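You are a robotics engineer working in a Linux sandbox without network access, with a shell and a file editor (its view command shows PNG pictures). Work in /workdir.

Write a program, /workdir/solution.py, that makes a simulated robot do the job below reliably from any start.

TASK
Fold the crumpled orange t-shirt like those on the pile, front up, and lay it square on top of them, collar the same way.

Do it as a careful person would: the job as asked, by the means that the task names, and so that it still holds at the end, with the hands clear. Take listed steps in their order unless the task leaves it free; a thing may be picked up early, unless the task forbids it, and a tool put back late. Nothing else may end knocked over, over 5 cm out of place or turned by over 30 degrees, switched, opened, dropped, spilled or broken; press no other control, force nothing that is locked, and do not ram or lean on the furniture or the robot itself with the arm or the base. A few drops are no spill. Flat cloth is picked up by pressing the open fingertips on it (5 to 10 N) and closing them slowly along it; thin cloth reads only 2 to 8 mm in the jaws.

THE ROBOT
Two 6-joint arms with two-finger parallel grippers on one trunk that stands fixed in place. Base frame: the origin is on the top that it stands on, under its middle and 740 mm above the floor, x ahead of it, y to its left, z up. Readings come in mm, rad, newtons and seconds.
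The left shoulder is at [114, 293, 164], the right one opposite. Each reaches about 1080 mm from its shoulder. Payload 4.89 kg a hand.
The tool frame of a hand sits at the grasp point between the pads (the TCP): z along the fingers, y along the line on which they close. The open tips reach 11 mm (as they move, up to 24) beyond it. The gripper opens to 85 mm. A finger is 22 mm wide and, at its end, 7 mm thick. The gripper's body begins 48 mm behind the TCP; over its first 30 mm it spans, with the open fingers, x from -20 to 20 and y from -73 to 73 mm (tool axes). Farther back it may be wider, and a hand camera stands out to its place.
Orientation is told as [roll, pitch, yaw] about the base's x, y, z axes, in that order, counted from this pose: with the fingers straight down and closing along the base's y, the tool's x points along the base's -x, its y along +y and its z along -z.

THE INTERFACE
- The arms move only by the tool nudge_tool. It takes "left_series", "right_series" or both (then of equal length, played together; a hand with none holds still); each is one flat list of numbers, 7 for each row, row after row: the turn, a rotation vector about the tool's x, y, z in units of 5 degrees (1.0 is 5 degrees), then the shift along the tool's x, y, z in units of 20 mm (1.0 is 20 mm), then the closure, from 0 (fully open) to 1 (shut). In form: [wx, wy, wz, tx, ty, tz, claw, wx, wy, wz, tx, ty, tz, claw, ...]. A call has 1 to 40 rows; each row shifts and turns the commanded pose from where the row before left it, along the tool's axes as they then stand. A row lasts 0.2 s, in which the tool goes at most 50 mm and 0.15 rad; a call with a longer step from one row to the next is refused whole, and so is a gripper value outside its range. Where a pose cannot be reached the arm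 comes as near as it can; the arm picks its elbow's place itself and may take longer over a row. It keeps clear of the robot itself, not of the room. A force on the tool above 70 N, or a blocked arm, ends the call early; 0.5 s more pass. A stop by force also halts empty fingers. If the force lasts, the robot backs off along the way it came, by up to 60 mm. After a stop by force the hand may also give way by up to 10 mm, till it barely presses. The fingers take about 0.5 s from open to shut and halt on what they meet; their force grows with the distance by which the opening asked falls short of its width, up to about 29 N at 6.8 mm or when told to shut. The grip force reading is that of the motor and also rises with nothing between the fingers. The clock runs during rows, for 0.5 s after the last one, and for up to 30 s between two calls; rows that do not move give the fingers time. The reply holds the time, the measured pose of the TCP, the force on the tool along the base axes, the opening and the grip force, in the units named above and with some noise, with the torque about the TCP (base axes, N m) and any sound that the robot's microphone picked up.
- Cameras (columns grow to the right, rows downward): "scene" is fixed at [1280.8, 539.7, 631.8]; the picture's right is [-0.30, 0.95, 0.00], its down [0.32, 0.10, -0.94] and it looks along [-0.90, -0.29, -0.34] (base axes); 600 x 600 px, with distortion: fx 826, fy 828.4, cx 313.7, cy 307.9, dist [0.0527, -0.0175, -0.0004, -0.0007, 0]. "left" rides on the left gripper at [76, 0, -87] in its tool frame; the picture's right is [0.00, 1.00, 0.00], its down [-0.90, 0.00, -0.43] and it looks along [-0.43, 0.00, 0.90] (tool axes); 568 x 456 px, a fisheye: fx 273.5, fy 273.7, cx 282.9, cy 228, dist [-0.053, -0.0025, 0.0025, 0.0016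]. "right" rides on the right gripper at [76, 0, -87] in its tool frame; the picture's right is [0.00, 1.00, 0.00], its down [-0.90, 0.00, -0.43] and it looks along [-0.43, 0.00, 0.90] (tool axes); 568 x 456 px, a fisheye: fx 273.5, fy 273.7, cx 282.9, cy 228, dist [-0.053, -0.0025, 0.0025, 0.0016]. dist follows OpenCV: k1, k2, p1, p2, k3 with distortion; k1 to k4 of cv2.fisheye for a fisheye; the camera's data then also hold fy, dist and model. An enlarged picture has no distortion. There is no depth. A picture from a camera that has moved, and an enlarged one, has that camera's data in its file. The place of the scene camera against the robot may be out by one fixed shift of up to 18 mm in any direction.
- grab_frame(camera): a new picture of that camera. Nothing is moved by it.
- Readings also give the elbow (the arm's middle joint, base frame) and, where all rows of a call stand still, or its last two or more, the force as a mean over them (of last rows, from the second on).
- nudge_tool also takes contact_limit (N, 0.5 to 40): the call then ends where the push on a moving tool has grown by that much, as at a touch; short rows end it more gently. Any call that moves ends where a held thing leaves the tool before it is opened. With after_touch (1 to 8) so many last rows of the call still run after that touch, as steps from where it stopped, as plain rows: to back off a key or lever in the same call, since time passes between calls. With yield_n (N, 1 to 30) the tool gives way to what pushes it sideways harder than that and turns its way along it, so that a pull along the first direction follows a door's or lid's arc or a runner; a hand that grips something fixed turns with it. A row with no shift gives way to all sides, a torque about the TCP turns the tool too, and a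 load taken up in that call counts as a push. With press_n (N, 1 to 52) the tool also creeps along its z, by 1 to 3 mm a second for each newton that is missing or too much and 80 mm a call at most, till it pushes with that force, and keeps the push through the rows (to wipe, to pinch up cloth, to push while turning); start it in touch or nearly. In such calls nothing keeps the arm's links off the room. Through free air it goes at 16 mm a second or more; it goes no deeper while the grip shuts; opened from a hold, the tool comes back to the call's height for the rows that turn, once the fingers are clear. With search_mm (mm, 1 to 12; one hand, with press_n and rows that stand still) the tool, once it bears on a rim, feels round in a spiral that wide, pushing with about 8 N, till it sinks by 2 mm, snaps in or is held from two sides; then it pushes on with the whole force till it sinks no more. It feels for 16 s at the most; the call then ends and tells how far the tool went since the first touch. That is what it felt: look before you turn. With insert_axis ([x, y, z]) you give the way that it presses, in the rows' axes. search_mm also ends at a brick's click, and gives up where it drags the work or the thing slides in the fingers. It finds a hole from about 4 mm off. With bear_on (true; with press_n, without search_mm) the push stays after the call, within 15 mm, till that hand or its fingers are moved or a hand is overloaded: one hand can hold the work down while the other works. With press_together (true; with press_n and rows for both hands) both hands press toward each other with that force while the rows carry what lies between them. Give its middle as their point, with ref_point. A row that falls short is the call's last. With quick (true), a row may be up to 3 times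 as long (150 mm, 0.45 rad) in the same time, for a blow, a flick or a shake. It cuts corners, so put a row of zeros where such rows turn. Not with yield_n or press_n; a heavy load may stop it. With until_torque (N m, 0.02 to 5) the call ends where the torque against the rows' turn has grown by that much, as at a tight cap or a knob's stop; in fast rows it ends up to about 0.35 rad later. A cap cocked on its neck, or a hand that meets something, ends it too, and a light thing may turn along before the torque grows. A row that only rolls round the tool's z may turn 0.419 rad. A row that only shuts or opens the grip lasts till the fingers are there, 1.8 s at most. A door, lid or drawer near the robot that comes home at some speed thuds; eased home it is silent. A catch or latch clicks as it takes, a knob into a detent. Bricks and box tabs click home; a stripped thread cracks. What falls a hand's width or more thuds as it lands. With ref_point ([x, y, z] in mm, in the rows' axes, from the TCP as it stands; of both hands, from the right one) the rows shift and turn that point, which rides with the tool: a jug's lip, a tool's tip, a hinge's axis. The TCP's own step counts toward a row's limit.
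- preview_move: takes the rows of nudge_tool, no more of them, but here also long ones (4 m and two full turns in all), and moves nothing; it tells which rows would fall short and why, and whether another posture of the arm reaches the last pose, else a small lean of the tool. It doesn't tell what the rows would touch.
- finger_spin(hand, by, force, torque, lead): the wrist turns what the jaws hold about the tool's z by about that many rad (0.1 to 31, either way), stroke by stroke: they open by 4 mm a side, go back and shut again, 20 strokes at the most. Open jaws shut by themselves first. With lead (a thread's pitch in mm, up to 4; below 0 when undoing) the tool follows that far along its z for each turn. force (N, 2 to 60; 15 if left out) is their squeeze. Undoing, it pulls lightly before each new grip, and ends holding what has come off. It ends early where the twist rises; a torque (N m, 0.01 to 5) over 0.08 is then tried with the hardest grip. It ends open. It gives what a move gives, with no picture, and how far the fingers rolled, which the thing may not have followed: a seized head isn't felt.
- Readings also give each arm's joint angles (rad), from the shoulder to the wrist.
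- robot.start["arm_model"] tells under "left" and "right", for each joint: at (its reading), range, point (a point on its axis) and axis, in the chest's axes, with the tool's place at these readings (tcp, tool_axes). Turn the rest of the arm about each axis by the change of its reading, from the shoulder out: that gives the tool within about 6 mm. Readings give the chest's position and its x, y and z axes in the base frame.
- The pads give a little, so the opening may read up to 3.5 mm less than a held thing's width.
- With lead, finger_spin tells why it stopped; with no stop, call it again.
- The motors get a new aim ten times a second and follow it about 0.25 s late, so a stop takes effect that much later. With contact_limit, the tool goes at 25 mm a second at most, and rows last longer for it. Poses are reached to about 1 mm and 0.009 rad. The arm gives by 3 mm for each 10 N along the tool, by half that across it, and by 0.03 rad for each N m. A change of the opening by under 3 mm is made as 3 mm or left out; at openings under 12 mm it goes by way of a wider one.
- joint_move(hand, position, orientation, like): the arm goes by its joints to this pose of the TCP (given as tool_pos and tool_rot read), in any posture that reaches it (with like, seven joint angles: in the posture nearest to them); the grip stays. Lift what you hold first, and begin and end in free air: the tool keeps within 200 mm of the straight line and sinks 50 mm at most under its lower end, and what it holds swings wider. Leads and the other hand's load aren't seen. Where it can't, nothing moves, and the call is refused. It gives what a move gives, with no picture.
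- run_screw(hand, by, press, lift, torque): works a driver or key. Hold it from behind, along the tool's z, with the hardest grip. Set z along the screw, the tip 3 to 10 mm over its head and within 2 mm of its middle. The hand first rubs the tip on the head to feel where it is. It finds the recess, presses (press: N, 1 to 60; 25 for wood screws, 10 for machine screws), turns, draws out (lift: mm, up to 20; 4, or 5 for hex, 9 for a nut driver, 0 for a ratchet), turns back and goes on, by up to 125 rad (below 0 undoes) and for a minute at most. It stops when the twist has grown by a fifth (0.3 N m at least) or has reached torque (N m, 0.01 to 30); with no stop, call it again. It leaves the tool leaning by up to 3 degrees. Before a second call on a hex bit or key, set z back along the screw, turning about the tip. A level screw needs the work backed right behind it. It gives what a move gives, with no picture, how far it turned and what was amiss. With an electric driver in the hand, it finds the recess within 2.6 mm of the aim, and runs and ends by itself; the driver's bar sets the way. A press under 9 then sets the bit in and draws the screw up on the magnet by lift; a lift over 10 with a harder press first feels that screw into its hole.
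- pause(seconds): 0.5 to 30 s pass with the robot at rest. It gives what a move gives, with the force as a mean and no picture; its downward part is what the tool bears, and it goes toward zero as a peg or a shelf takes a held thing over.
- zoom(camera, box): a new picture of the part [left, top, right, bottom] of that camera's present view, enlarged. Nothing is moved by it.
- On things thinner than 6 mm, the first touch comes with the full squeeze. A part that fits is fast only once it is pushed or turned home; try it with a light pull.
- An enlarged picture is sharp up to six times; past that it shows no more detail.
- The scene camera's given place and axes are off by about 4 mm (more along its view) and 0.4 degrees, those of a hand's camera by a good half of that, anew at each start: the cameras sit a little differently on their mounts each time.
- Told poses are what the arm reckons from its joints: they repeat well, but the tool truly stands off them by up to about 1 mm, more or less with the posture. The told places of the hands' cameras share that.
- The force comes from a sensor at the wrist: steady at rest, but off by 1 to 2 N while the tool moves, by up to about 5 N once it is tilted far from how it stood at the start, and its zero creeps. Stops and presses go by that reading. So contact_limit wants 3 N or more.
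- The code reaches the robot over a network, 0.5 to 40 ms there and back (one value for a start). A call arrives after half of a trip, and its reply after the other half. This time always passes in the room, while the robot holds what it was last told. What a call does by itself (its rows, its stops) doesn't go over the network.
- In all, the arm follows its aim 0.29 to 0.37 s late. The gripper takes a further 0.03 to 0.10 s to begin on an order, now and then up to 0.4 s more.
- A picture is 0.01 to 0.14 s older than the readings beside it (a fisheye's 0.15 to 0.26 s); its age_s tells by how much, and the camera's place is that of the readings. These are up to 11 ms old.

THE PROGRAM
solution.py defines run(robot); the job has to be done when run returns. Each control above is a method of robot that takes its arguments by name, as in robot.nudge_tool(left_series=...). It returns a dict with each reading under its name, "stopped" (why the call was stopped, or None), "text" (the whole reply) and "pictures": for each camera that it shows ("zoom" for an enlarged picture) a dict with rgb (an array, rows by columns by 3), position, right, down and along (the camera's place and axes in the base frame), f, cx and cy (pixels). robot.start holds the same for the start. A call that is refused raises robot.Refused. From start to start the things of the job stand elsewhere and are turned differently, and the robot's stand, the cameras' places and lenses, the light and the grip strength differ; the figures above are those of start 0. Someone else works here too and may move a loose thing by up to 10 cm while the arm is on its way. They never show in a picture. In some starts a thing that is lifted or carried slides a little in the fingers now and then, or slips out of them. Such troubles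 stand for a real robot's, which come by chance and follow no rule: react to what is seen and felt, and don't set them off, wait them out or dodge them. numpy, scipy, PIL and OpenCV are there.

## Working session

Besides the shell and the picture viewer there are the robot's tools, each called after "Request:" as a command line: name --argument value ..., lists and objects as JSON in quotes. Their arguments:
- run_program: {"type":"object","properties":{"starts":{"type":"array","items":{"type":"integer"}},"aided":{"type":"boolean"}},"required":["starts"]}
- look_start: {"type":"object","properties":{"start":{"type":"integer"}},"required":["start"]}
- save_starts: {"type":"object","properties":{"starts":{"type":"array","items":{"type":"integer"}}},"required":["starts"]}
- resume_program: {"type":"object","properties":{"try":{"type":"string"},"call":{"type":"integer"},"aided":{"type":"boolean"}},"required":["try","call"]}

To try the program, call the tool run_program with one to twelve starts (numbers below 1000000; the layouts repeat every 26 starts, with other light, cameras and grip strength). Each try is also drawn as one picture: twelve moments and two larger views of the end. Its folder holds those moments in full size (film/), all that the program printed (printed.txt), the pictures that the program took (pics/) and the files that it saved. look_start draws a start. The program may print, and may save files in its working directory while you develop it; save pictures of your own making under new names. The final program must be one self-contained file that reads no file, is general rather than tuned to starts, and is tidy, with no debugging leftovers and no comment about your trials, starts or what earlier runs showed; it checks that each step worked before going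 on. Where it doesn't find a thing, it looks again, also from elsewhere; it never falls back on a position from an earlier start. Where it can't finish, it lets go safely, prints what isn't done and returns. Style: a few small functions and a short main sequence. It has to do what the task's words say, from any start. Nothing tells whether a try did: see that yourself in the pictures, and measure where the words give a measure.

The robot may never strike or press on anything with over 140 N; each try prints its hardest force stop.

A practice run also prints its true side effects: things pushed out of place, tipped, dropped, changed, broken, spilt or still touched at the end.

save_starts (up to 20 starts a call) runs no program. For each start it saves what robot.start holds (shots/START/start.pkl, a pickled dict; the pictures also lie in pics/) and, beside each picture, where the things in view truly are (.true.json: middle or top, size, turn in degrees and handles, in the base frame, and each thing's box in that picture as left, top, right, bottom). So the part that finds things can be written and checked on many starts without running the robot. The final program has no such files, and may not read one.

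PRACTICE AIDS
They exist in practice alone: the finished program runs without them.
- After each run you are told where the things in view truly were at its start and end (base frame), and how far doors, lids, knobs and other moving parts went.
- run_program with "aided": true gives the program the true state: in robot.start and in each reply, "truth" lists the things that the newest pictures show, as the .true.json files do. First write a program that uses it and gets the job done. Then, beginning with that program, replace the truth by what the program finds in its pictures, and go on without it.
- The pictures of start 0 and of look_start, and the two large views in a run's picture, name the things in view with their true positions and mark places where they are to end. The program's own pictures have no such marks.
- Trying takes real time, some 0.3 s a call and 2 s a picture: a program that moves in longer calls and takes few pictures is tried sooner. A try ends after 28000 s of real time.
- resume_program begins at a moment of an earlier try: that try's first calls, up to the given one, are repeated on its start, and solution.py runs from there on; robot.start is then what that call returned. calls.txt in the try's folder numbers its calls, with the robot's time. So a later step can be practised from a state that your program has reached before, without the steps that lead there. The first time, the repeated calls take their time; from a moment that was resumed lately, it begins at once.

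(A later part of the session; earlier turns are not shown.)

```bash
cd /workdir && cat src/a_core.py src/b_see.py
```

```text
from collections import namedtuple
from functools import wraps
from itertools import permutations, product

import cv2
import numpy as np
from scipy import ndimage as ndi
from scipy.optimize import least_squares
from scipy.spatial.transform import Rotation as Rot

HANDS = ("left", "right")
SIDE = {"left": 1, "right": -1}
OTHER = {"left": "right", "right": "left"}
EX, EY, EZ = np.eye(3)
FINGERS_DOWN = np.diag([-1.0, 1, -1])

# The right arm; the left one is its mirror image.
SHOULDER = np.array([60.0, -420, 164])
UPPER_ARM, FOREARM, WRIST_OFFSET, WRIST, TOOL = 425, 392, 134, 100, 242
JOINT_RANGE = np.array([[-2.96, 2.96], [-1.65, 1.95], [0.15, 2.86], [-1.15, 4.76], [0.25, 2.89], [-3.05, 3.05]])
REAR_BOUND = -255
OPEN, SHUT = 85, 0
CAMERA_MOUNT = np.array([76.0, 0, -87])


class Setback(Exception):
    """A step did not work out."""


class Miss(Setback):
    """The fingers shut without catching the cloth."""


def require(condition, trouble):
    if not condition:
        raise Setback(trouble)


# ---------------------------------------------------------------- geometry

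def vec(*values):
    return np.array(values, float)


def norm(v):
    return np.linalg.norm(v, axis=-1)


def unit(v):
    v = np.asarray(v, float)
    return v / (norm(v)[..., None] + 1e-12)


def at(point, z):
    return vec(point[0], point[1], z)


def turn(axis, degrees):
    return Rot.from_rotvec(unit(axis) * np.radians(degrees)).as_matrix()


def heading(degrees):
    return vec(np.cos(np.radians(degrees)), np.sin(np.radians(degrees)))


def bearing_of(direction):
    return np.degrees(np.arctan2(direction[1], direction[0]))


def left_of(direction):
    return vec(-direction[1], direction[0])


def rotated(offsets, degrees):
    return offsets @ turn(EZ, degrees)[:2, :2].T


def wrapped(degrees):
    return (degrees + 180) % 360 - 180


def tilted(axes, toward, degrees):
    """The tool's axes with the fingers swung toward a level direction."""
    return turn(np.cross(-EZ, at(toward, 0)), degrees) @ axes


def tool_axes(fingers, camera_side):
    z = unit(fingers)
    x = unit(camera_side - z * np.dot(camera_side, z))
    return np.column_stack([x, np.cross(z, x), z])


# ---------------------------------------------------------------- arm model

def mirror(hand):
    return vec(1, -SIDE[hand], 1)


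def joints_for(hand, p, R):
    """Joint angles for tool poses (elbow up); NaN where out of reach."""
    m = mirror(hand)
    p, R = np.reshape(p, (-1, 3)) * m, np.reshape(R, (-1, 3, 3)) * np.outer(m, m)
    z = R[:, :, 2]
    w = p - TOOL * z - SHOULDER
    with np.errstate(invalid="ignore"):
        q1 = np.arctan2(w[:, 1], w[:, 0]) - np.arcsin(WRIST_OFFSET / norm(w[:, :2]))
        out = np.column_stack([np.cos(q1), np.sin(q1), 0 * q1])
        across = np.cross(EZ, out)
        a = unit(np.cross(z, across))
        x, y = ((w - WRIST * a) * out).sum(1), w[:, 2] - WRIST * a[:, 2]
        q3 = np.arccos((x * x + y * y - UPPER_ARM ** 2 - FOREARM ** 2) / (2 * UPPER_ARM * FOREARM))
    q2 = np.arctan2(x, y) - np.arctan2(FOREARM * np.sin(q3), UPPER_ARM + FOREARM * np.cos(q3))
    q4 = (q2 + q3 + np.arctan2(a[:, 2], (a * out).sum(1)) + 1.335) % (2 * np.pi) - 1.335
    q5 = np.arccos(np.clip((z * across).sum(1), -1, 1))
    q6 = np.arctan2((a * R[:, :, 1]).sum(1), -(a * R[:, :, 0]).sum(1))
    return np.column_stack([q1, q2, q3, q4, q5, q6])


def skeleton(hand, q):
    """The arm's corner points from the shoulder to the TCP, and the tool's axes."""
    q1, q2, q3, q4, q5, q6 = np.reshape(q, (-1, 6)).T[:, :, None]
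    out = np.cos(q1) * EX + np.sin(q1) * EY
    across = np.cross(EZ, out)

    def ray(angle):
        return np.sin(angle) * out + np.cos(angle) * EZ

    a = ray(q2 + q3 - q4 + np.pi / 2)
    z = np.cos(q5) * across + np.sin(q5) * np.cross(across, a)
    x = np.sin(q6) * np.cross(z, -a) - np.cos(q6) * a
    links = [SHOULDER + 0 * a, 138 * across, UPPER_ARM * ray(q2), -131 * across, FOREARM * ray(q2 + q3),
             127 * across, WRIST * a, TOOL * z]
    m = mirror(hand)
    return np.cumsum(np.stack(links, 1), 1) * m, np.stack([x, np.cross(z, x), z], -1) * np.outer(m, m)


def rod(a, b, radius, count):
    centres = np.linspace(a, b, count, axis=-2)
    return np.concatenate([centres, np.full(centres.shape[:-1] + (1,), radius)], -1)


MAST = np.vstack([rod(vec(0, 0, 110), vec(-190, 0, 860), 18, 22), rod(vec(-80, 0, 100), vec(65, 0, 100), 30, 5),
                  [[-195, 0, 900, 60], [0, 0, 30, 50]]])


def arm_balls(hand, q):
    """Balls (x, y, z, radius) that cover the upper arm, the forearm, the wrist and the gripper."""
    P, R = skeleton(hand, q)

    def link(i, radius, count):
        return rod(P[:, i], P[:, i + 1], radius, count)

    def on_tool(a, b, radius, count):
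        return rod(P[:, 7] + R @ vec(*a), P[:, 7] + R @ vec(*b), radius, count)

    gripper = [on_tool((0, 0, -200), (0, 0, -100), 42, 4), on_tool((0, -48, -62), (0, 48, -62), 24, 4),
               on_tool((86, 0, -105), (86, 0, -105), 32, 1), on_tool((0, 0, -25), (0, 0, 5), 18, 2)]
    return (np.hstack([link(0, 66, 4), link(1, 48, 9), link(2, 66, 3)]), link(3, 42, 9),
            np.hstack([link(4, 48, 4), link(5, 48, 3)]), np.hstack(gripper))


def gap(a, b):
    a, b = a[..., :, None, :], b[..., None, :, :]
    return (norm(a[..., :3] - b[..., :3]) - a[..., 3] - b[..., 3]).min((-1, -2))


def margins(hand, q, front_bound):
    q = np.reshape(q, (-1, 6))
    upper, fore, wrist, gripper = parts = arm_balls(hand, q)
    whole, end = np.hstack(parts), np.hstack([wrist, gripper])
    foot = rod(at(SHOULDER, 10) * mirror(hand), SHOULDER * mirror(hand), 104, 4)
    return dict(joint=300 * np.minimum(q - JOINT_RANGE[:, 0], JOINT_RANGE[:, 1] - q).min(1),
                back=(whole[..., 0] - whole[..., 3]).min(1) - REAR_BOUND,
                front=front_bound - (whole[..., 0] + whole[..., 3]).max(1),
                table=(whole[:, :-2, 2] - whole[:, :-2, 3]).min(1),
                mast=gap(whole, MAST), foot=gap(end, foot), upper=gap(end, upper), fore=gap(gripper, fore))


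def clearance(hand, q, front_bound):
    """How far (mm) each posture keeps from the joints' ends, the bench, the workspace's bounds and the robot."""
    return np.nan_to_num(np.min(list(margins(hand, q, front_bound).values()), 0), nan=-999)


def clearance_between(q_left, q_right):
    return gap(np.hstack(arm_balls("left", q_left)), np.hstack(arm_balls("right", q_right)))


# ---------------------------------------------------------------- pictures

CELL = 2.0
BENCH = np.stack(np.meshgrid(np.arange(-200, 760, CELL), np.arange(-1100, 1100, CELL), indexing="ij"), -1)
FINGERS_ROW = 38


def disc(radius):
    return cv2.getStructuringElement(cv2.MORPH_ELLIPSE, (2 * int(radius) + 1,) * 2)


def morph(mask, operation, radius):
    return cv2.morphologyEx(mask.astype(np.uint8), operation, disc(radius)) > 0


def blobs(mask, least):
    """The connected parts of a mask, the largest first."""
    labels, _ = ndi.label(mask)
    sizes = np.bincount(labels[mask], minlength=1)
    return [labels == i for i in np.argsort(-sizes) if sizes[i] >= least]


def lifted(points, z):
    return np.concatenate([points, np.full(points.shape[:-1] + (1,), float(z))], -1)


def orange_in(rgb):
    red, green, blue = np.log(cv2.GaussianBlur(rgb.astype(np.float32), (0, 0), 0.8) + 4).transpose(2, 0, 1)
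    redness, yellowness = red - green, green - blue
    grey = (red > np.log(60)) & (abs(redness) < 0.2)
    cast = np.median(redness[grey]) if grey.any() else 0
    return (redness - cast > 0.35) & (yellowness > 0.12) & (red > np.log(28))


class View:
    """A hand camera's picture together with the camera's place."""

    def __init__(self, data):
        self.rgb = data["rgb"]
        self.position = np.array(data["position"], float)
        self.axes = np.array([data["right"], data["down"], data["along"]], float)
        self.focal, self.centre = vec(data["f"], data["fy"]), vec(data["cx"], data["cy"])
        self.distortion = [*data["dist"][::-1], 1]
        self.orange = orange_in(self.rgb)

    def project(self, points):
        local = (points - self.position) @ self.axes.T
        angle = np.minimum(np.arctan2(norm(local[..., :2]), local[..., 2]), 1.6)
        radius = angle * np.polyval(self.distortion, angle ** 2)
        return unit(local[..., :2]) * radius[..., None] * self.focal + self.centre

    def sample(self, image, points):
        pixels = self.project(points).astype(np.float32)
        return cv2.remap(image.astype(np.float32), pixels[..., 0], pixels[..., 1], cv2.INTER_LINEAR)

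    def unhidden(self):
        """The pixels inside the lens's circle and ahead of the fingers."""
        offset = np.dstack(np.indices(self.orange.shape)[::-1]) - self.centre
        return (norm(offset) < self.focal[0]) & (offset[..., 1] < FINGERS_ROW)


class Patch:
    """Cloth as seen from above, on the grid of the bench."""

    def __init__(self, mask, orange):
        self.mask, self.orange = mask, mask & orange
        self.points = BENCH[mask]
        self.centre = self.points.mean(0)
        self.area = len(self.points) * CELL ** 2
        self.stripes = BENCH[morph(mask & ~orange, cv2.MORPH_OPEN, 4)]
        contours, _ = cv2.findContours(mask.astype(np.uint8), cv2.RETR_EXTERNAL, cv2.CHAIN_APPROX_NONE)
        columns, rows = max(contours, key=len)[:, 0].T
        self.outline = BENCH[rows, columns]

    def end(self, through, direction, band=8):
        """Where the cloth ends along a line."""
        offsets = self.points - through
        near = abs(offsets @ left_of(direction)) < band
        require(near.any(), "the cloth is not where it should lie")
        return through + direction * (offsets[near] @ direction).max()


def patches(views, z, half_width=np.inf):
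    """The pieces of cloth that all views agree on at a height, the largest first."""
    points = lifted(BENCH, z)
    orange = np.array([view.sample(view.orange, points) > 0.5 for view in views])
    seen = np.array([view.sample(view.unhidden(), points) > 0.5 for view in views])
    orange = orange.any(0) & (orange | ~seen).all(0) & (abs(BENCH[..., 1]) < half_width)
    cloth = ndi.binary_fill_holes(morph(morph(orange, cv2.MORPH_OPEN, 1), cv2.MORPH_CLOSE, 12))
    return [Patch(mask, orange) for mask in blobs(cloth, 8000 / CELL ** 2)]


def bench_edge(views):
    """The x at which the bench's top ends: the long straight line that all views put in one place."""
    points = lifted(BENCH[BENCH[:, 0, 0] > 250, ::2], 0)
    scores = []
    for view in views:
        shade = view.sample(np.log(view.rgb.mean(2) + 4), points)
        usable = view.sample(morph(view.unhidden() & ~view.orange, cv2.MORPH_ERODE, 4), points) > 0.5
        step = abs(ndi.gaussian_filter(shade, (1.5, 5), order=(1, 0))) * usable
        near = abs(points[0, :, 1] - view.position[1]) < 450
        scores.append(np.percentile(step[:, near], 60, axis=1))
    score = ndi.gaussian_filter1d(np.min(ndi.maximum_filter1d(scores, 5), 0), 2)
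    return points[score.argmax(), 0, 0] if score.max() > 0.004 else None


Rectangle = namedtuple("Rectangle", "centre collar length width")


def folded_shape(patch):
    """A folded shirt's rectangle; the collar lies at the end away from the stripes."""
    centre, size, angle = cv2.minAreaRect(patch.outline.astype(np.float32))
    along = heading(angle if size[0] > size[1] else angle + 90)
    require(len(patch.stripes) > 500, "no stripes show on the folded shirt")
    collar = along * np.sign((centre - patch.stripes.mean(0)) @ along)
    return Rectangle(vec(*centre), collar, max(size), min(size))


def corners_of(shape):
    return shape.centre + np.array([[1, 1], [1, -1], [-1, -1], [-1, 1]]) @ [
        shape.collar * shape.length / 2, left_of(shape.collar) * shape.width / 2]


def neckline(across):
    """Points of the shirt's top edge, upward and leftward from the middle of its neck."""
    return np.column_stack([np.interp(abs(across), [0, 30, 55, 77, 90, 211], [0, 2, 9, 19, 4, -39]), across])


def find_neck(patch, bearings, across):
    """The middle of the neck on the side toward the robot, the bearing in which it points, and the outline's misfit."""
    rim = patch.orange & ~ndi.binary_erosion(patch.orange)
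    distance = CELL * cv2.distanceTransform((~rim).astype(np.uint8), cv2.DIST_L2, 3)
    places = BENCH[rim & (np.cumsum(patch.orange, 0) < 4)]
    fits = []
    for bearing in bearings:
        points = places[:, None] + rotated(neckline(across), bearing)
        misfits = ndi.map_coordinates(distance, ((points - BENCH[0, 0]) / CELL).T, order=1, mode="nearest")
        misfits = np.sqrt((misfits ** 2).mean(0))
        fits.append((places[misfits.argmin()], bearing, misfits.min()))
    return min(fits, key=lambda fit: fit[2])
```

```bash
cd /workdir && cat src/c_move.py src/d_hands.py
```

```text
# ---------------------------------------------------------------- motion

Goal = namedtuple("Goal", "position axes opening", defaults=(None, None, None))
Leg = namedtuple("Leg", "goals step by_joints eased rows", defaults=(48, False, False, 1))


def flight(goals, step=90, eased=False):
    """A fast leg through free air, along the joints."""
    return Leg(goals, step, by_joints=True, eased=eased)


def rest(seconds):
    return Leg({}, rows=round(seconds / 0.2))


def poses_between(hand, a, b, fractions, by_joints):
    t = fractions[:, None]
    if by_joints:
        qa, qb = joints_for(hand, a.position, a.axes), joints_for(hand, b.position, b.axes)
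        require(not np.isnan(qb).any(), "a place is out of reach")
        points, axes = skeleton(hand, qa + (qb - qa) * t)
        return points[:, -1], axes
    whole_turn = Rot.from_matrix(a.axes.T @ b.axes).as_rotvec()
    return a.position + (b.position - a.position) * t, a.axes @ Rot.from_rotvec(whole_turn * t).as_matrix()


def timing(leg, starts, ends):
    """How much of a leg is done after each of its rows."""
    rows = leg.rows
    for hand in starts:
        points, axes = poses_between(hand, starts[hand], ends[hand], np.linspace(0, 1, 11), leg.by_joints)
        turns = Rot.from_matrix(axes[:-1].transpose(0, 2, 1) @ axes[1:]).magnitude()
        rows = max(rows, 10 * norm(np.diff(points, axis=0)).max() / leg.step, 10 * turns.max() / 0.33)
    count = np.arange(1, np.ceil(rows - 1e-6) + 1 + 2 * leg.eased)
    speed = np.minimum(np.minimum(count, count[::-1]), 3 if leg.eased else 1)
    return np.cumsum(speed) / speed.sum()


def series_for(start, path):
    rows = []
    for a, b in zip([start] + path, path):
        rotation = Rot.from_matrix(a.axes.T @ b.axes).as_rotvec(degrees=True)
        rows.append([*rotation / 5, *a.axes.T @ (b.position - a.position) / 20, np.clip(1 - b.opening / OPEN, 0, 1)])
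    return np.array(rows)


class Arms:
    """The two arms; every path is checked against the arm model before it is run."""

    def __init__(self, robot):
        self.robot, self.state = robot, robot.start
        self.opening = dict.fromkeys(HANDS, OPEN)
        self.front_bound = 660

    def position(self, hand):
        return vec(*self.state[hand + "_tool_pos"])

    def axes(self, hand):
        return Rot.from_euler("xyz", self.state[hand + "_tool_rot"]).as_matrix() @ FINGERS_DOWN

    def pose(self, hand):
        return Goal(self.position(hand), self.axes(hand), self.opening[hand])

    def joints(self, hand):
        return joints_for(hand, self.position(hand), self.axes(hand))

    def force(self, hand):
        return vec(*self.state[hand + "_contact_force"])

    def holds(self, hand):
        return self.opening[hand] == SHUT and 0.9 < self.state[hand + "_width"] < 25

    def span(self):
        return norm(self.position("left") - self.position("right"))

    def look(self, hand):
        return View(self.robot.grab_frame(camera=hand)["pictures"][hand])

    def room(self, hand, points, axes, alone=False):
        points = np.reshape(points, (-1, 3))
        joints = {hand: joints_for(hand, points, [axes] * len(points)), OTHER[hand]: self.joints(OTHER[hand])}
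        apart = np.inf if alone else np.nan_to_num(clearance_between(joints["left"], joints["right"])).min()
        return min(clearance(hand, joints[hand], self.front_bound).min(), apart)

    def roomiest(self, hand, points, options, enough=25, alone=False):
        """The first of the tool's orientations that leaves enough room at all points, or else the best."""
        rooms = []
        for axes in options:
            rooms.append(self.room(hand, points, axes, alone))
            if rooms[-1] >= enough:
                break
        return options[np.argmax(rooms)]

    def choose(self, points, options, enough=20):
        """The tools' orientations, the earliest among their options, that leave room at the hands' points."""
        joints = {hand: self.joints(hand)[None] for hand in HANDS}
        rooms = {hand: vec(enough) for hand in HANDS}
        for hand in points:
            places = np.reshape(points[hand], (-1, 3))
            joints[hand] = np.array([joints_for(hand, places, [axes] * len(places)) for axes in options[hand]])
            rooms[hand] = clearance(hand, joints[hand], self.front_bound).reshape(-1, len(places)).min(1)
        best, most = (0, 0), -np.inf
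        for i, j in sorted(np.ndindex(len(rooms["left"]), len(rooms["right"])), key=sum):
            room = min(rooms["left"][i], rooms["right"][j], enough)
            if room > most:
                room = min(room, clearance_between(joints["left"][i], joints["right"][j]).min())
                best, most = ((i, j), room) if room > most else (best, most)
        return {hand: options[hand][index] for hand, index in zip(HANDS, best) if hand in points}

    def fitted(self, goals):
        """The goals with the tools leaned just enough to leave room."""
        leans = sorted(product(range(-40, 41, 10), repeat=2), key=norm)
        options = {hand: [tilted(goal.axes, lean, norm(lean)) for lean in leans] for hand, goal in goals.items()}
        axes = self.choose({hand: goal.position for hand, goal in goals.items()}, options, 15)
        return {hand: goal._replace(axes=axes[hand]) for hand, goal in goals.items()}

    def paths(self, legs):
        hands = [hand for hand in HANDS if any(hand in leg.goals for leg in legs)]
        starts, paths = {hand: self.pose(hand) for hand in hands}, {hand: [] for hand in hands}
        for leg in legs:
            ends = {hand: Goal(*[old if new is None else new for old, new in zip(start, leg.goals.get(hand, start))])
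                    for hand, start in starts.items()}
            fractions = timing(leg, starts, ends)
            for hand, (a, b) in zip(hands, zip(starts.values(), ends.values())):
                openings = np.round(a.opening + (b.opening - a.opening) * fractions, 2)
                paths[hand] += map(Goal, *poses_between(hand, a, b, fractions, leg.by_joints), openings)
            starts = ends
        return paths

    def is_clear(self, paths):
        joints = {hand: self.joints(hand) for hand in HANDS}
        apart = clearance_between(*joints.values())[0]
        for hand, path in paths.items():
            now = clearance(hand, joints[hand], self.front_bound)[0]
            joints[hand] = joints_for(hand, [pose.position for pose in path], [pose.axes for pose in path])
            if clearance(hand, joints[hand], self.front_bound).min() < min(0, now - 3):
                return False
        return clearance_between(*joints.values()).min() > min(0, apart - 3)

    def can(self, *legs):
        try:
            return self.is_clear(self.paths(legs))
        except Setback:
            return False

    def move(self, *legs, **options):
        paths = self.paths(legs)
        require(self.is_clear(paths), "an arm has no room for a move")
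        for first in range(0, max(map(len, paths.values())), 40):
            self.play({hand: path[first:first + 40] for hand, path in paths.items()}, options)

    def travel(self, goals, *then, eased=False):
        """Goes to the goals by the first route that is clear, and on through further legs."""
        rise = Leg({hand: Goal(self.position(hand) + 150 * EZ) for hand in goals})
        routes = [[flight(goals, eased=eased)], [Leg(goals, 70)]]
        routes += [[flight({hand: goals[hand]}) for hand in order] for order in permutations(goals)]
        routes += [[rise] + route for route in routes]
        self.move(*next((route for route in routes if self.can(*route)), routes[0]), *then)

    def play(self, paths, options):
        series = {hand + "_series": series_for(self.pose(hand), path) for hand, path in paths.items()}
        if any(norm(rows[:, :3]).max() > 1.7 or norm(rows[:, 3:6]).max() > 2.47 for rows in series.values()):
            options = dict(options, quick=True)
        try:
            self.state = self.robot.nudge_tool(**{name: rows.ravel().tolist() for name, rows in series.items()}, **options)
        except self.robot.Refused as refusal:
            raise Setback(f"a move was refused: {refusal}") from None
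        self.opening.update({hand: path[-1].opening for hand, path in paths.items()})
        if "contact_limit" not in options:
            require(not self.state["stopped"], f"a move was stopped: {self.state['stopped']}")
            require(all(norm(self.position(hand) - path[-1].position) < 25 for hand, path in paths.items()), "an arm fell short")


# ---------------------------------------------------------------- handling cloth

def outward(hand, point):
    """The level direction in which the arm stretches to reach a point."""
    offset = at(point, 0) * mirror(hand) - at(SHOULDER, 0)
    angle = np.arctan2(offset[1], offset[0]) - np.arcsin(min(1, WRIST_OFFSET / norm(offset)))
    return vec(np.cos(angle), np.sin(angle), 0) * mirror(hand)


def reaching(hand, point, rise, spin=0):
    """The tool's axes with the fingers raised from straight down toward where the arm stretches."""
    out = outward(hand, point)
    return tilted(turn(EZ, spin * SIDE[hand]) @ tool_axes(-EZ, -out), out, rise)


def tip_reach(opening):
    return 24 - 57.15 * (1 - np.sqrt(1 - ((opening / 2 - 5) / 57.15) ** 2))


def tips_at(point, axes, opening, height):
    """The goal that has the fingertips at a height over a point of the bench."""
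    return Goal(at(point, height + 11 * abs(axes[2, 0])) - axes[:, 2] * tip_reach(opening), axes, opening)


def pinch_options(camera_side):
    """The tool's axes that set both fingertips down alike, the most upright first."""
    upright = tool_axes(-EZ, at(camera_side, 0))
    return [tilted(upright, camera_side, angle) for angle in (0, 10, -10, 20, -20, 30, -30, 40, -40)]


def column(point):
    return [at(point, 25), at(point, 130)]


def pinch(arms, points, options, opening=45, floor=0):
    """Presses the open fingertips on the cloth at each hand's point and shuts them slowly."""
    axes = arms.choose({hand: column(point) for hand, point in points.items()}, options)

    def level(width, heights, sway=0):
        return {hand: tips_at(points[hand] + sway * axes[hand][:2, 0], axes[hand], width, floor + height)
                for hand, height in zip(points, np.broadcast_to(heights, len(points)))}

    arms.travel(level(opening, 130), Leg(level(opening, 25), 55), Leg(level(opening, 5), 12))
    heights = 5 + np.clip([(arms.force(hand)[2] - 7) * 0.4 - 1 for hand in points], -4.5, 8)
    arms.move(*[Leg(level(width, heights, 0.8 * (-1) ** row)) for row, width in enumerate(np.linspace(opening, SHUT, 6))])
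    if any(arms.state[hand + "_width"] > 9 for hand in points):
        arms.move(Leg(level(SHUT, heights)))
    if not all(map(arms.holds, points)):
        release(arms, points)
        raise Miss("the fingers did not catch the cloth")


def insistent(grasp):
    """Has a grasp that missed begun again, looking included, up to three times in all."""
    @wraps(grasp)
    def repeated(*arguments):
        for _ in range(2):
            try:
                return grasp(*arguments)
            except Miss:
                pass
        return grasp(*arguments)
    return repeated


def release(arms, hands, opening=40):
    """Opens the fingers and draws them back."""
    def back(distance, rise):
        return {hand: Goal(arms.position(hand) - distance * arms.axes(hand)[:, 2] + rise * EZ, arms.axes(hand), opening)
                for hand in hands}

    arms.move(Leg(back(3, 0), rows=3), Leg(back(6, 0)), Leg(arms.fitted(back(45, 10)), 25), Leg(arms.fitted(back(60, 40))))


def stretch(arms, most):
    """Draws the hands apart until the cloth between them is taut."""
    direction = unit(arms.position("left") - arms.position("right"))
    goals = {hand: Goal(arms.position(hand) + SIDE[hand] * direction * most / 2) for hand in HANDS}
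    arms.move(Leg(goals, step=4), contact_limit=3.5)
    require(all(map(arms.holds, HANDS)), "the shirt slipped out of a hand")
    return arms.span()


def held_out(arms, x, z, span, lean=0, toe=0, slant=0, y=0):
    """Goals that hold a line of the shirt along y. The fingers lean toward the robot and toe in toward each other."""
    half = vec(0, np.sqrt(span ** 2 - slant ** 2), slant) / 2
    changes = sorted(product(range(-32, 33, 8), repeat=2), key=norm)
    goals = {}
    for hand, side in SIDE.items():
        point = vec(x, y, z + abs(slant) / 2) + side * half
        options = [tilted(tilted(tool_axes(-EZ, side * EY), -side * EY, toe + a), -EX, lean + b) for a, b in changes]
        goals[hand] = Goal(point, arms.roomiest(hand, point, options, 15, alone=True))
    return goals


def overhead(hand, x=380, y=190, z=430, lean=15):
    return Goal(vec(x, SIDE[hand] * y, z), tilted(FINGERS_DOWN, -EX, lean), OPEN)


def stand_aside(arms, hand):
    arms.travel({hand: overhead(hand, x=450, y=500, z=420, lean=0)})


def look_down(arms, hands=HANDS, **where):
    arms.travel({hand: overhead(hand, **where) for hand in hands}, rest(0.4))
    return [arms.look(hand) for hand in hands]


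def find_shirt(arms, height=8, hands=HANDS, **where):
    for place in (where, dict(x=430, y=240, z=470, lean=5)):
        for patch in patches(look_down(arms, hands, **place), height, 560):
            if abs(patch.centre[1]) < 460:
                return patch
    raise Setback("the shirt is not in sight")


def find_pile(arms, hands):
    for place in (dict(x=425, y=690, z=440, lean=20), dict(x=470, y=620, z=540, lean=15)):
        piles = [patch for view in look_down(arms, hands, **place) for patch in patches([view], 30)
                 if abs(patch.centre[1]) > 480]
        if piles:
            return folded_shape(max(piles, key=lambda patch: len(patch.stripes)))
    raise Setback("the pile is not in sight")
```

```bash
cd /workdir && cat src/e_unfold.py
```

```text
# ---------------------------------------------------------------- unfolding

HANG_HEIGHT = 870
DIAGONAL = 735


def survey(arms):
    """The pile, and the x up to which the shirt is laid out."""
    arms.move(Leg({hand: overhead(hand) for hand in HANDS}, 80))
    edge = bench_edge(look_down(arms) + look_down(arms, x=440, y=300, z=380, lean=20))
    if edge:
        arms.front_bound = 900
    return find_pile(arms, HANDS), edge or 430


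def loose_tip(arms, hands, shirt, edge, end):
    """A hand and a spot for the tip of cloth that sticks out farthest within reach, at one end (along y) if given."""
    reach = end * shirt.outline[:, 1] if end else norm(shirt.outline - shirt.centre)
    peaks = np.flatnonzero(reach == ndi.maximum_filter1d(reach, 21, mode="wrap"))
    for hand, tip in product(hands, shirt.outline[peaks[np.argsort(-reach[peaks])]]):
        out = end * EY[:2] if end else unit(tip - shirt.points[norm(shirt.points - tip) < 90].mean(0))
        point = shirt.points[norm(shirt.points - tip) < 50].mean(0)
        options = pinch_options(out) + pinch_options(-out)
        if point[0] < edge - 15 and any(arms.room(hand, column(point), axes, alone=True) > 12 for axes in options):
            return hand, point, options
    raise Setback("no edge of the shirt is within reach")


@insistent
def pick_up(arms, edge, end):
    """Pinches a loose tip of the shirt, and tells which hand has it."""
    hand, point, options = loose_tip(arms, HANDS, find_shirt(arms), edge, end)
    stand_aside(arms, OTHER[hand])
    pinch(arms, {hand: point}, {hand: options}, 70)
    return hand


def trailing(arms, hand, edge, y, z):
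    place = vec(np.clip(edge - 140, 220, 290), SIDE[hand] * y, z)
    return arms.fitted({hand: Goal(place, tilted(tool_axes(-EZ, SIDE[hand] * EY), -EX, 20))})


def draw_out(arms, hand, edge):
    """Lifts the shirt until it hangs free, and trails its lowest corner on the bench."""
    top = vec(np.clip(edge - 150, 200, 280), -SIDE[hand] * 220, HANG_HEIGHT)
    if arms.position(hand)[2] < 170:
        arms.move(Leg(arms.fitted({hand: Goal(at(arms.position(hand), 180), arms.axes(hand))})))
    spin = K["spin"] * np.sign(arms.joints(hand)[0, 5]) * (hand == "left")
    arms.travel({hand: Goal(top, reaching(hand, top, 90, spin))}, rest(0.4), eased=True)
    arms.move(Leg(trailing(arms, hand, edge, 420, 490), 60))
    require(arms.holds(hand), "the shirt slipped out of the hand")


@insistent
def take_trailing_corner(arms, hand, edge):
    _, point, options = loose_tip(arms, [hand], find_shirt(arms, 8, [hand], y=120), edge, SIDE[hand])
    pinch(arms, {hand: point}, {hand: options}, 50)


def put_down(arms, hand, edge):
    """Lowers what a hand holds to the bench, lets go and stands aside."""
    if arms.holds(hand) and arms.position(hand)[2] > 130:
        arms.travel(trailing(arms, hand, edge, 340, 90))
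    release(arms, [hand])
    stand_aside(arms, hand)


def spread_diagonal(arms, edge, holder):
    """Takes the lowest corner, hand after hand, so that the shirt comes untangled and is held by two opposite ones."""
    if holder == "left":
        draw_out(arms, "left", edge)
        take_trailing_corner(arms, "right", edge)
        put_down(arms, "left", edge)
    draw_out(arms, "right", edge)
    take_trailing_corner(arms, "left", edge)
    arms.move(Leg(arms.fitted({"left": Goal(at(arms.position("left"), 200), arms.axes("left"))})),
              Leg(held_out(arms, 300, 620, arms.span() + 40, 10, 15), 70))
    require(stretch(arms, 200) > DIAGONAL, "the shirt does not come untangled")


def lay_yoke(arms, edge):
    """Lays the shoulders down and lets go of the sleeve; the right hand keeps the hem's corner up."""
    span = arms.span() - 4
    slope = dict(span=span, toe=15, slant=-0.45 * span, y=50)
    arms.move(Leg(held_out(arms, 160, 300, lean=40, **slope)), rest(0.4), Leg(held_out(arms, min(edge - 40, 400), 50, **slope), 35))
    release(arms, ["left"])


@insistent
def take_shoulder(arms):
    """The left hand takes the shoulder on the side whose hem the right hand holds."""
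    shirt = find_shirt(arms, 5, ["left"], x=340, y=130, z=400)
    neck, bearing, misfit = find_neck(shirt, range(134, 178, 2), np.arange(0, 180, 4))
    require(misfit < 6 and neck[0] < arms.position("right")[0] - 20 and neck[1] < 160, "the shoulders do not lie open")
    point = neck + rotated(vec(-66, 214), bearing)
    pinch(arms, {"left": point}, {"left": pinch_options(heading(bearing + 15))})
    arms.move(Leg(arms.fitted({"left": Goal(at(point, 440) + vec(0, 110, 0), arms.axes("left"))})))


def lift_side(arms, span):
    """Lifts the shirt by the line between the hands, and tells that line's length."""
    arms.move(Leg({hand: Goal(at(arms.position(hand), max(200, arms.position(hand)[2]))) for hand in HANDS}),
              flight(held_out(arms, 330, 610, span, 0, 10), 70))
    return stretch(arms, 150) - 3


def lay_open(arms, edge, span):
    """Lays the shirt toward the robot, so that its free side lies flat along the bench's edge."""
    low = np.interp(edge, [365, 410, 465], [250, 215, 170])
    if arms.front_bound > edge + 300:
        start = [Leg(held_out(arms, edge + 70, 560, span, -15)), Leg(held_out(arms, edge + 60, 410, span))]
    else:
        start = [Leg(held_out(arms, edge + 90, 600, span, -15)), Leg(held_out(arms, edge - 35, 460, span, 10), 35)]
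    arms.move(*start, Leg(held_out(arms, 152, low, span, 58, -20), 35), Leg(held_out(arms, 200, 65, span - 10, 55, -15), 35))
    release(arms, HANDS)
```

```bash
cd /workdir && cat src/f_fold.py src/g_stack.py
```

```text
# ---------------------------------------------------------------- folding

SHIRT_LENGTH, STRIPE_LENGTH = 670, 300
INNER_CREASE = 120


def line_end(shirt, through, direction):
    return shirt.end(through, direction, 3) - 21 * direction


def side_line(shirt):
    """The ends of a line just inside the side that lies flat."""
    hem = shirt.points[np.argmax(shirt.points @ [1, -1])]
    body = shirt.points[shirt.points[:, 0] < hem[0] + 40]
    shoulder = body[np.argmax(body @ [1, 0.5])]
    ends = {hand: line_end(shirt, corner - 30 * EX[:2], SIDE[hand] * EY[:2]) for hand, corner in zip(HANDS, (shoulder, hem))}
    require(shirt.area > 120000 and norm(ends["left"] - ends["right"]) > 480, "the shirt does not lie open")
    return ends


def fold_line(shirt, width):
    """The ends of the outer lengthwise fold, which lies square to the stripes; None unless the front is up and flat."""
    if len(shirt.stripes) < 600:
        return None
    stripes = shirt.stripes[shirt.stripes[:, 0] > shirt.stripes[:, 0].max() - 150]
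    up = min(map(heading, np.arange(70, 110, 0.5)), key=lambda way: np.ptp(np.percentile(stripes @ way, [1, 99])))
    out = -left_of(up)
    through = out * (np.percentile(stripes @ out, 99) + 3 - (STRIPE_LENGTH - width) / 2) + up * (stripes @ up).mean()
    hem = shirt.end(through + 30 * out, -up, 3) - shirt.end(through - 60 * out, -up, 3)
    ends = {hand: line_end(shirt, through, side * unit(up + left_of(unit(hem)))) for hand, side in SIDE.items()}
    return ends if norm(ends["left"] - ends["right"]) > 565 else None


@insistent
def take_side(arms, width):
    """Pinches both ends of the first fold, or else of the free side, and tells whether it was the fold."""
    shirt = find_shirt(arms, 5)
    fold = fold_line(shirt, width)
    ends = fold or side_line(shirt)
    pinch(arms, ends, {hand: pinch_options(unit(ends[hand] - ends[OTHER[hand]])) for hand in HANDS})
    return fold is not None


def turn_front_up(arms, edge, width):
    """Turns the shirt over from side to side until it is held by its first fold, front up."""
    span = lift_side(arms, 550)
    for _ in range(4):
        lay_open(arms, edge, span)
        at_fold = take_side(arms, width)
        span = lift_side(arms, arms.span() + 15)
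        if at_fold:
            return
    raise Setback("the shirt's front does not show")


def fold_sides(arms, width):
    """Lays the hanging shirt down in a zigzag, with both sides under it, and draws it toward its hem."""
    span, inner = arms.span() - 3, INNER_CREASE
    arms.move(Leg(held_out(arms, inner + 270, width + 270, span)), Leg(held_out(arms, inner + 120, width + 120, span, 35, -10), 35),
              Leg(held_out(arms, inner, width, span, 60, -15), 35), Leg(held_out(arms, inner + 100, width - 80, span, 45, -10), 35),
              Leg(held_out(arms, inner + width, 32, span, 40), 35), Leg(held_out(arms, inner + width, 32, span, 40, y=-K["shift"]), 25))
    release(arms, HANDS)


def checked_shape(patch, length, width):
    shape = folded_shape(patch)
    require(abs(shape.length - length) < 0.06 * length and abs(shape.width - width) < 20
            and patch.area > 0.82 * shape.length * shape.width, "a fold did not come out square")
    return shape


@insistent
def take_cross_fold(arms, edge, pile):
    """Pinches both ends of the cross fold, and tells the direction toward the collar."""
    strip = find_shirt(arms, 15)
    shape = checked_shape(strip, SHIRT_LENGTH, pile.width)
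    up = shape.collar * np.sign(shape.collar[1])
    out = -left_of(up)
    middle = shape.centre + up * (shape.length / 2 - pile.length)
    ends = {"left": strip.end(middle, out) - 30 * out, "right": strip.end(middle, -out) + 30 * out}
    ends["left"][0] = min(ends["left"][0], edge - 12)
    pinch(arms, ends, dict.fromkeys(HANDS, pinch_options(-out)))
    return up


def fold_half(arms, up):
    """Rolls the cross fold up over the collar and back, which lays the hem's half under the front."""
    start = {hand: arms.pose(hand) for hand in HANDS}

    def leg(ahead, z, lean, step):
        return Leg(arms.fitted({hand: Goal(at(pose.position[:2] + ahead * up, z), tilted(pose.axes, up, lean))
                                for hand, pose in start.items()}), step)

    arms.move(leg(40, 60, 0, 30), leg(260, 177, -5, 45), leg(400, K["top"], 10, 45), leg(180, 250, 25, 85), leg(70, 140, 20, 55),
              leg(10, 36, 0, 40), leg(-K["drag"], 34, 0, 25))
    release(arms, HANDS)


# ---------------------------------------------------------------- stacking

PILE_HEIGHT = 39
K = dict(shift=110, drag=5, top=305, spin=150, depth=100, w=50, pitch=(0, 10, 35, 45),
         path=((310, 250), (220, 180), (85, 150), (15, 65)))


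@insistent
def take_collar(arms, hand, pile):
    """Pinches all layers just below the collar; tells the folded shirt's rectangle and the spot."""
    shape = checked_shape(find_shirt(arms, 20), pile.length + 4, pile.width)
    grip = shape.centre + (shape.length / 2 - K["depth"]) * shape.collar
    stand_aside(arms, OTHER[hand])
    pinch(arms, {hand: grip}, {hand: pinch_options(left_of(shape.collar))}, K["w"], 2)
    return shape, grip


def lay_on_pile(arms, hand, shape, grip, pile, floor=0):
    """Carries the hanging shirt to the pile and draws it over the pile's end, collar first."""
    target = pile.centre + (grip - shape.centre) @ shape.collar * pile.collar

    def leg(place, collar, back, z, pitch, step):
        axes = tilted(tool_axes(-EZ, at(left_of(collar), 0)), collar, pitch)
        return Leg({hand: tips_at(place - back * collar, axes, SHUT, z)}, step)

    hang = K["pitch"][0]
    legs = [leg(grip, shape.collar, 35, floor + 150, 0.6 * hang, 35), leg(grip, shape.collar, 100, 340, hang, 40)]
    if not floor:
        legs.append(leg(vec(430, SIDE[hand] * 400), unit(shape.collar + pile.collar), 0, 350, hang, 45))
    arms.move(*legs, leg(target, pile.collar, K["path"][0][0], 340, hang, 45)._replace(eased=True))
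    film(arms, hand, pile)
    for (back, z), pitch in zip(K["path"], K["pitch"]):
        arms.move(leg(target, pile.collar, back, PILE_HEIGHT + z, pitch, 30))
        if back < 260:
            film(arms, hand, pile)
    arms.move(leg(target, pile.collar, 0, PILE_HEIGHT + 14, 0.7 * K["pitch"][-1], 20), leg(target, pile.collar, 0, PILE_HEIGHT + 8, 10, 20))
    release(arms, [hand])
    return target


def film(arms, hand, pile):
    pass


def stack(arms, pile):
    hand = "left" if pile.centre[1] > 0 else "right"
    pile = find_pile(arms, [hand])
    lay_on_pile(arms, hand, *take_collar(arms, hand, pile), pile)


# ---------------------------------------------------------------- the job

def fold_and_stack(arms, pile, edge, holder):
    spread_diagonal(arms, edge, holder)
    lay_yoke(arms, edge)
    take_shoulder(arms)
    turn_front_up(arms, edge, pile.width)
    fold_sides(arms, pile.width + 3)
    fold_half(arms, take_cross_fold(arms, edge, pile))
    stack(arms, pile)


def first_hold(arms, edge, end):
    """Leaves the shirt to one hand, and tells which."""
    for hand in ("right", "left"):
        if arms.holds(hand):
            put_down(arms, OTHER[hand], edge)
            return hand
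    return pick_up(arms, edge, end)


def run(robot):
    arms = Arms(robot)
    pile, edge = survey(arms)
    end = 0
    for attempt in range(K.get("attempts", 2)):
        try:
            fold_and_stack(arms, pile, edge, first_hold(arms, edge, end))
            return
        except Setback as trouble:
            print("Starting again:", trouble)
            end = 1
            if arms.state["time"] > K.get("late", 100):
                return
```

```bash
cd /workdir && cat dev/hooks.py dev/exp.py dev/fake.py
```

```text
# ================================================================ development hooks
import os, re, time, pickle, traceback, functools
np.set_printoptions(suppress=True, precision=1, linewidth=200)
def _log(*a):
    with open('log.txt', 'a') as f: print(*a, file=f)
class _Spy:
    def __init__(s, robot):
        s.r = robot; s.start = robot.start; s.Refused = robot.Refused; s.n = 0; s.calls = 0; s.t0 = time.time(); s.stage = ''
        if 'left_tool_pos' not in s.start: s.start = s.pause(seconds=0.5)
        s.st = s.start
    def truth(s, d):
        return next((t for t in d.get('truth', []) if t['name'] == 'orange t-shirt'), None)
    def note(s, tag, st, hands=HANDS):
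        s.st = st; s.calls += 1
        extra = [l[:120] for l in st['text'].split('\n') if not l.startswith(('time', 'left_', 'right_', 'chest', 'left joints allow', 'right joints allow', 'stop', 'hardest'))]
        _log(f"  #{s.calls} {tag} t={st['time']} r={time.time()-s.t0:.0f}", *[f"{h[0].upper()}{np.round(st[h+'_tool_pos']).astype(int)} F{np.array(st[h+'_contact_force'])} w{st[h+'_width']}" for h in hands], (st['stopped'] or '')[:90], *extra)
        return st
    def nudge_tool(s, **a):
        hands = [h for h in HANDS if h + '_series' in a]
        st = s.note(f"mv{len(a[hands[0]+'_series'])//7}", s.r.nudge_tool(**a), hands)
        if s.stage in FILM and len(a[hands[0]+'_series']) > 56: s.grab_frame('scene')
        return st
    def pause(s, **a): return s.note('pause', s.r.pause(**a))
    def joint_move(s, **a): return s.note('jm', s.r.joint_move(**a))
    def keep(s, r, key, name):
        s.calls += 1
        d = dict(r['pictures'][key]); t = d['truth'] = s.truth(r); d['things'] = r.get('truth')
        d['tcp'] = {h: (np.array(s.st[h + '_tool_pos']), np.array(s.st[h + '_tool_rot'])) for h in HANDS}
        pickle.dump(d, open(f'p{s.n:02d}_{name}_{s.stage}.pkl', 'wb'))
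        _log(f'  #{s.calls} p{s.n:02d} {name}', *([np.array(t['own_corners'] + [t['neck']]).astype(int).tolist(), t['top_z']] if t and name != 'right' else [])); s.n += 1
        return r
    def grab_frame(s, camera): return s.keep(s.r.grab_frame(camera=camera), camera, camera)
    def zoom(s, **a): return s.keep(s.r.zoom(**a), 'zoom', 'zoom')
def _trace(name, stage):
    f = globals().get(name)
    if f is None: return
    @functools.wraps(f)
    def g(*a, **k):
        if stage: _log('==', name); _spy.stage = name
        r = f(*a, **k)
        if r is not None: _log(' ', name, '->', re.sub(r'\s+', ' ', re.sub(r'np\.float\d+|array', '', re.sub(r'(\.\d)\d+', r'\1', str(r))))[:200])
        return r
    globals()[name] = g
_is_clear = Arms.is_clear
def _why(self, paths):
    ok = _is_clear(self, paths)
    if not ok:
        Q = {h: self.joints(h) for h in HANDS}; self.why = []
        for h, path in paths.items():
            Q[h] = joints_for(h, [p.position for p in path], [p.axes for p in path])
            m = {k: np.nan_to_num(v, nan=-999) for k, v in margins(h, Q[h], self.front_bound).items()}; k = min(m, key=lambda k: m[k].min()); i = m[k].argmin()
            self.why.append((h, k, round(m[k][i]), f'{i}/{len(path)}', path[i].position, Q[h][i]))
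        self.why.append(('between', clearance_between(*Q.values()).min())); _spy.why = self.why
    return ok
Arms.is_clear = _why
_require = require
def require(condition, trouble):
    if not condition: _log('  !!', trouble, *(getattr(_spy, 'why', []) if 'no room' in trouble else []))
    _require(condition, trouble)
FILM = ()
_run = run
def run(robot):
    global _spy
    _spy = _Spy(robot)
    for n in STAGES: _trace(n, True)
    for n in TRACED: _trace(n, False)
    try: experiment(_spy, int(re.findall(r'start(\d+)', os.getcwd())[0]))
    except Exception: _log(traceback.format_exc()[-700:])
    _log('END', _spy.st['time'])
STAGES = 'survey pick_up take_lowest_corner lay_yoke take_shoulder shake_out lay_open fold_sides take_cross_fold fold_half stack inspect put_down'.split()
TRACED = 'lowest_corner stretch side_line fold_line folded_shape bench_edge find_neck'.split()
FILM = ('take_shoulder', 'shake_out', 'stack')
def inspect(arms, hand, pile):
    for dx, dy in [(0, -90), (0, 90), (0, 0), (90, 0)]:
        arms.travel({hand: overhead(hand, x=max(pile.centre[0] + 190, 380) + dx, y=abs(pile.centre[1]) + dy, z=380, lean=25)}, rest(0.4))
        v = arms.look(hand); P = v.project(lifted(pile.centre + 1.15 * (corners_of(pile) - pile.centre), 50))
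        try: arms.robot.zoom(camera=hand, box=[int(x) for x in np.clip([*P.min(0), *P.max(0)], 0, 455)])
        except Exception as e: _log('zoom', e)
VARIANTS = [dict(u=62, lag=8, peak=45, carry=18, roll=20, pitch=0), dict(u=30, lag=4, peak=60, carry=45, roll=20, pitch=35), dict(u=45, lag=6, peak=35, carry=12, roll=30, pitch=35, over=20)]
def experiment(robot, k):
    n = {27:0, 8:0, 17:0, 11:0, 1:1, 1006:1, 7:1, 18:1, 9:2, 1013:2, 1008:2, 26:2}.get(k, k % 3)
    K.update(VARIANTS[n], hangover=k not in (27, 1006, 1008, 26, 7)); _log('variant', n, K)
    _run(robot)
"""kinematic stand-in with crude pictures, for checking that the program's moves pass the guards"""
import sys,os,pickle,json,importlib; sys.path.insert(0,'/workdir/dev'); sys.path.insert(0,'/workdir')
import numpy as np, cv2
from scipy.spatial.transform import Rotation as Rot
from lib0 import Cam,unit,vec,R0
HANDS=('left','right'); norm=np.linalg.norm
def edge_of(k):
    k%=26; return 685 if k in(11,23) else 315 if k==4 else 365 if k==19 else 410 if k in(0,6,8,12,14,15,18,22,25) else 465
HALF=np.array([(0,19),(30,17),(55,10),(77,0),(90,15),(211,58),(370,170),(285,290),(237,280),(237,672)],float); SH=np.vstack([HALF,HALF[:0:-1]*[-1,1]])
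def rect(u,a,b): return np.array([(-u,a),(u,a),(u,b),(-u,b)],float)
def stripes(u): return [rect(u,217,249),rect(u,271,304)]
class Fake:
    Refused=ValueError
    def __init__(s,k,S):
        j=k if os.path.exists(f'/workdir/shots/{k}') else k%26
        s.start=pickle.load(open(f'/workdir/shots/{j}/start.pkl','rb')); s.heap=json.load(open(f'/workdir/shots/{j}/pics/000_scene.true.json'))['things'][0]
        s.st=dict(s.start); s.st['text']=''; s.S=S; s.E=edge_of(k); s.rays={}; s.last=None; s.stage=None; s.lays=0; s.opened=0
    def pose(s,h): return np.array(s.st[h+'_tool_pos']),Rot.from_euler('xyz',s.st[h+'_tool_rot']).as_matrix()@R0
    def sync(s):
        if s.stage!=s.S._spy.stage: s.stage=s.S._spy.stage; s.opened=0; s.lays+=s.stage=='lay_open'
    def nudge_tool(s,**a):
        s.sync(); st=s.st=dict(s.st); hs=[h for h in HANDS if h+'_series' in a]; rows={h:np.reshape(a[h+'_series'],(-1,7)) for h in hs}; n=len(rows[hs[0]]); assert n<=40
        lim=(150,.45) if a.get('quick') else (50,.15)
        for i in range(n):
            if 'contact_limit' in a and len(hs)==2 and norm(s.pose('left')[0]-s.pose('right')[0])>{'take_lowest_corner':785}.get(s.stage,630): break
            for h in hs:
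                p,R=s.pose(h); r=rows[h][i]
                assert norm(r[3:6])*20<=lim[0] and norm(np.radians(r[:3]*5))<=lim[1] and 0<=r[6]<=1,r
                p=p+R@r[3:6]*20; R=R@Rot.from_rotvec(np.radians(r[:3]*5)).as_matrix()
                if st[h+'_width']==4 and r[6]<.9: s.opened+=1
                st[h+'_tool_pos']=p; st[h+'_tool_rot']=Rot.from_matrix(R@R0).as_euler('xyz'); st[h+'_width']=round(max(4,85*(1-r[6])),1)
        st['time']=round(st['time']+n*.2+.6,1)
        return st
    def zoom(s,**a): return {'pictures':{'zoom':s.start['pictures']['scene']}}
    def pause(s,seconds): s.st['time']+=seconds; return s.st
    def shapes(s):
        E=min(s.E,480); out=[]
        def put(poly,st,o,d,z): d=unit(d); A=np.array([[-d[1],d[0]],d]); out.append((poly@A+o,[x@A+o for x in st],z))
        if s.E<600: put(rect(140,0,355),stripes(141),vec(s.E-378,724),vec(1,.02),38)
        else: put(rect(140,0,355),stripes(141),vec(311,-654),vec(-1,.02),38)
        g=s.stage
        inner=s.S.INNER_CREASE+8; sh=s.S.K['shift']
        if g in('survey','pick_up') and max(s.pose(h)[0][2] for h in HANDS)<800: out.append((np.array(s.heap['corners'])[:,:2],[],5))
        if g=='take_shoulder': put(SH,stripes(145),vec(235,40),vec(.91,-.42),5)
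        if g in('fold_sides','lay_open'): put(np.maximum(SH,[-20,-99]),[np.maximum(x,[30,-99]) for x in stripes(150)]*(s.lays>1),vec(min(E,465)-257,340),vec(0,-1),5)
        if g=='take_cross_fold': put(rect(141,0,665),stripes(142),vec(inner+141,350-sh),vec(0.01,-1),15)
        elif g=='stack' and not s.opened: put(np.clip(SH,[-141,0],[141,362]),stripes(142),vec(inner+141,330-sh),vec(0.01,-1),20)
        return out
    def grab_frame(s,camera):
        s.sync(); d=dict(s.start['pictures'][camera])
        if camera=='scene': return {'pictures':{camera:d}}
        p,R=s.pose(camera); d.update(position=p+R@vec(76,0,-87),right=R[:,1],down=R@unit([-.9,0,-.43]),along=R@unit([-.43,0,.9]))
        c=Cam(d)
        if camera not in s.rays: s.rays[camera]=c.ray(np.dstack(np.indices(d['rgb'].shape[:2])[::-1]))@c.A.T
        v=s.rays[camera]@c.A; im=np.zeros(v.shape,np.uint8)+150
        def on(z): return (c.p+v*((z-c.p[2])/np.minimum(v[...,2:],-1e-3)))[...,:2]
        if s.E<600: im[on(0)[...,0]<s.E]=180
        for poly,st,z in s.shapes():
            T=np.zeros((2400,2400),np.uint8); cv2.fillPoly(T,[(poly+1200).astype(np.int32)],1)
            for x in st: cv2.fillPoly(T,[(x+1200).astype(np.int32)],2)
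            m=cv2.remap(T,np.clip(on(z)+1200,-5,3000).astype(np.float32),None,cv2.INTER_NEAREST); im[m==1]=(220,115,68); im[m==2]=210
        for h in HANDS:
            q=s.pose(h)[0]
            if q[2]>800:
                for t in np.arange(0,400,6.):
                    P=q+vec(-70+t*.15,-np.sign(q[1])*(35-t*.05),-742+t); cv2.circle(im,tuple(c.project(P).astype(int).tolist()),int((4+min(t*.5,60))*273/norm(P-c.p)),(150,75,45),-1)
        d['rgb']=im; return {'pictures':{camera:d}}
if __name__=='__main__':
    import solution
    for k in sys.argv[1:]:
        importlib.reload(solution)
        d=f'/tmp/f_start{k}'; os.system(f'rm -rf {d}; mkdir -p {d}'); os.chdir(d); r=Fake(int(k),solution); solution.run(r)
        L=open('log.txt').read().split('\n'); print(k,r.E,r.stage,L[-2],*[l for l in L if '!!' in l or ('Error' in l)][:3])
```

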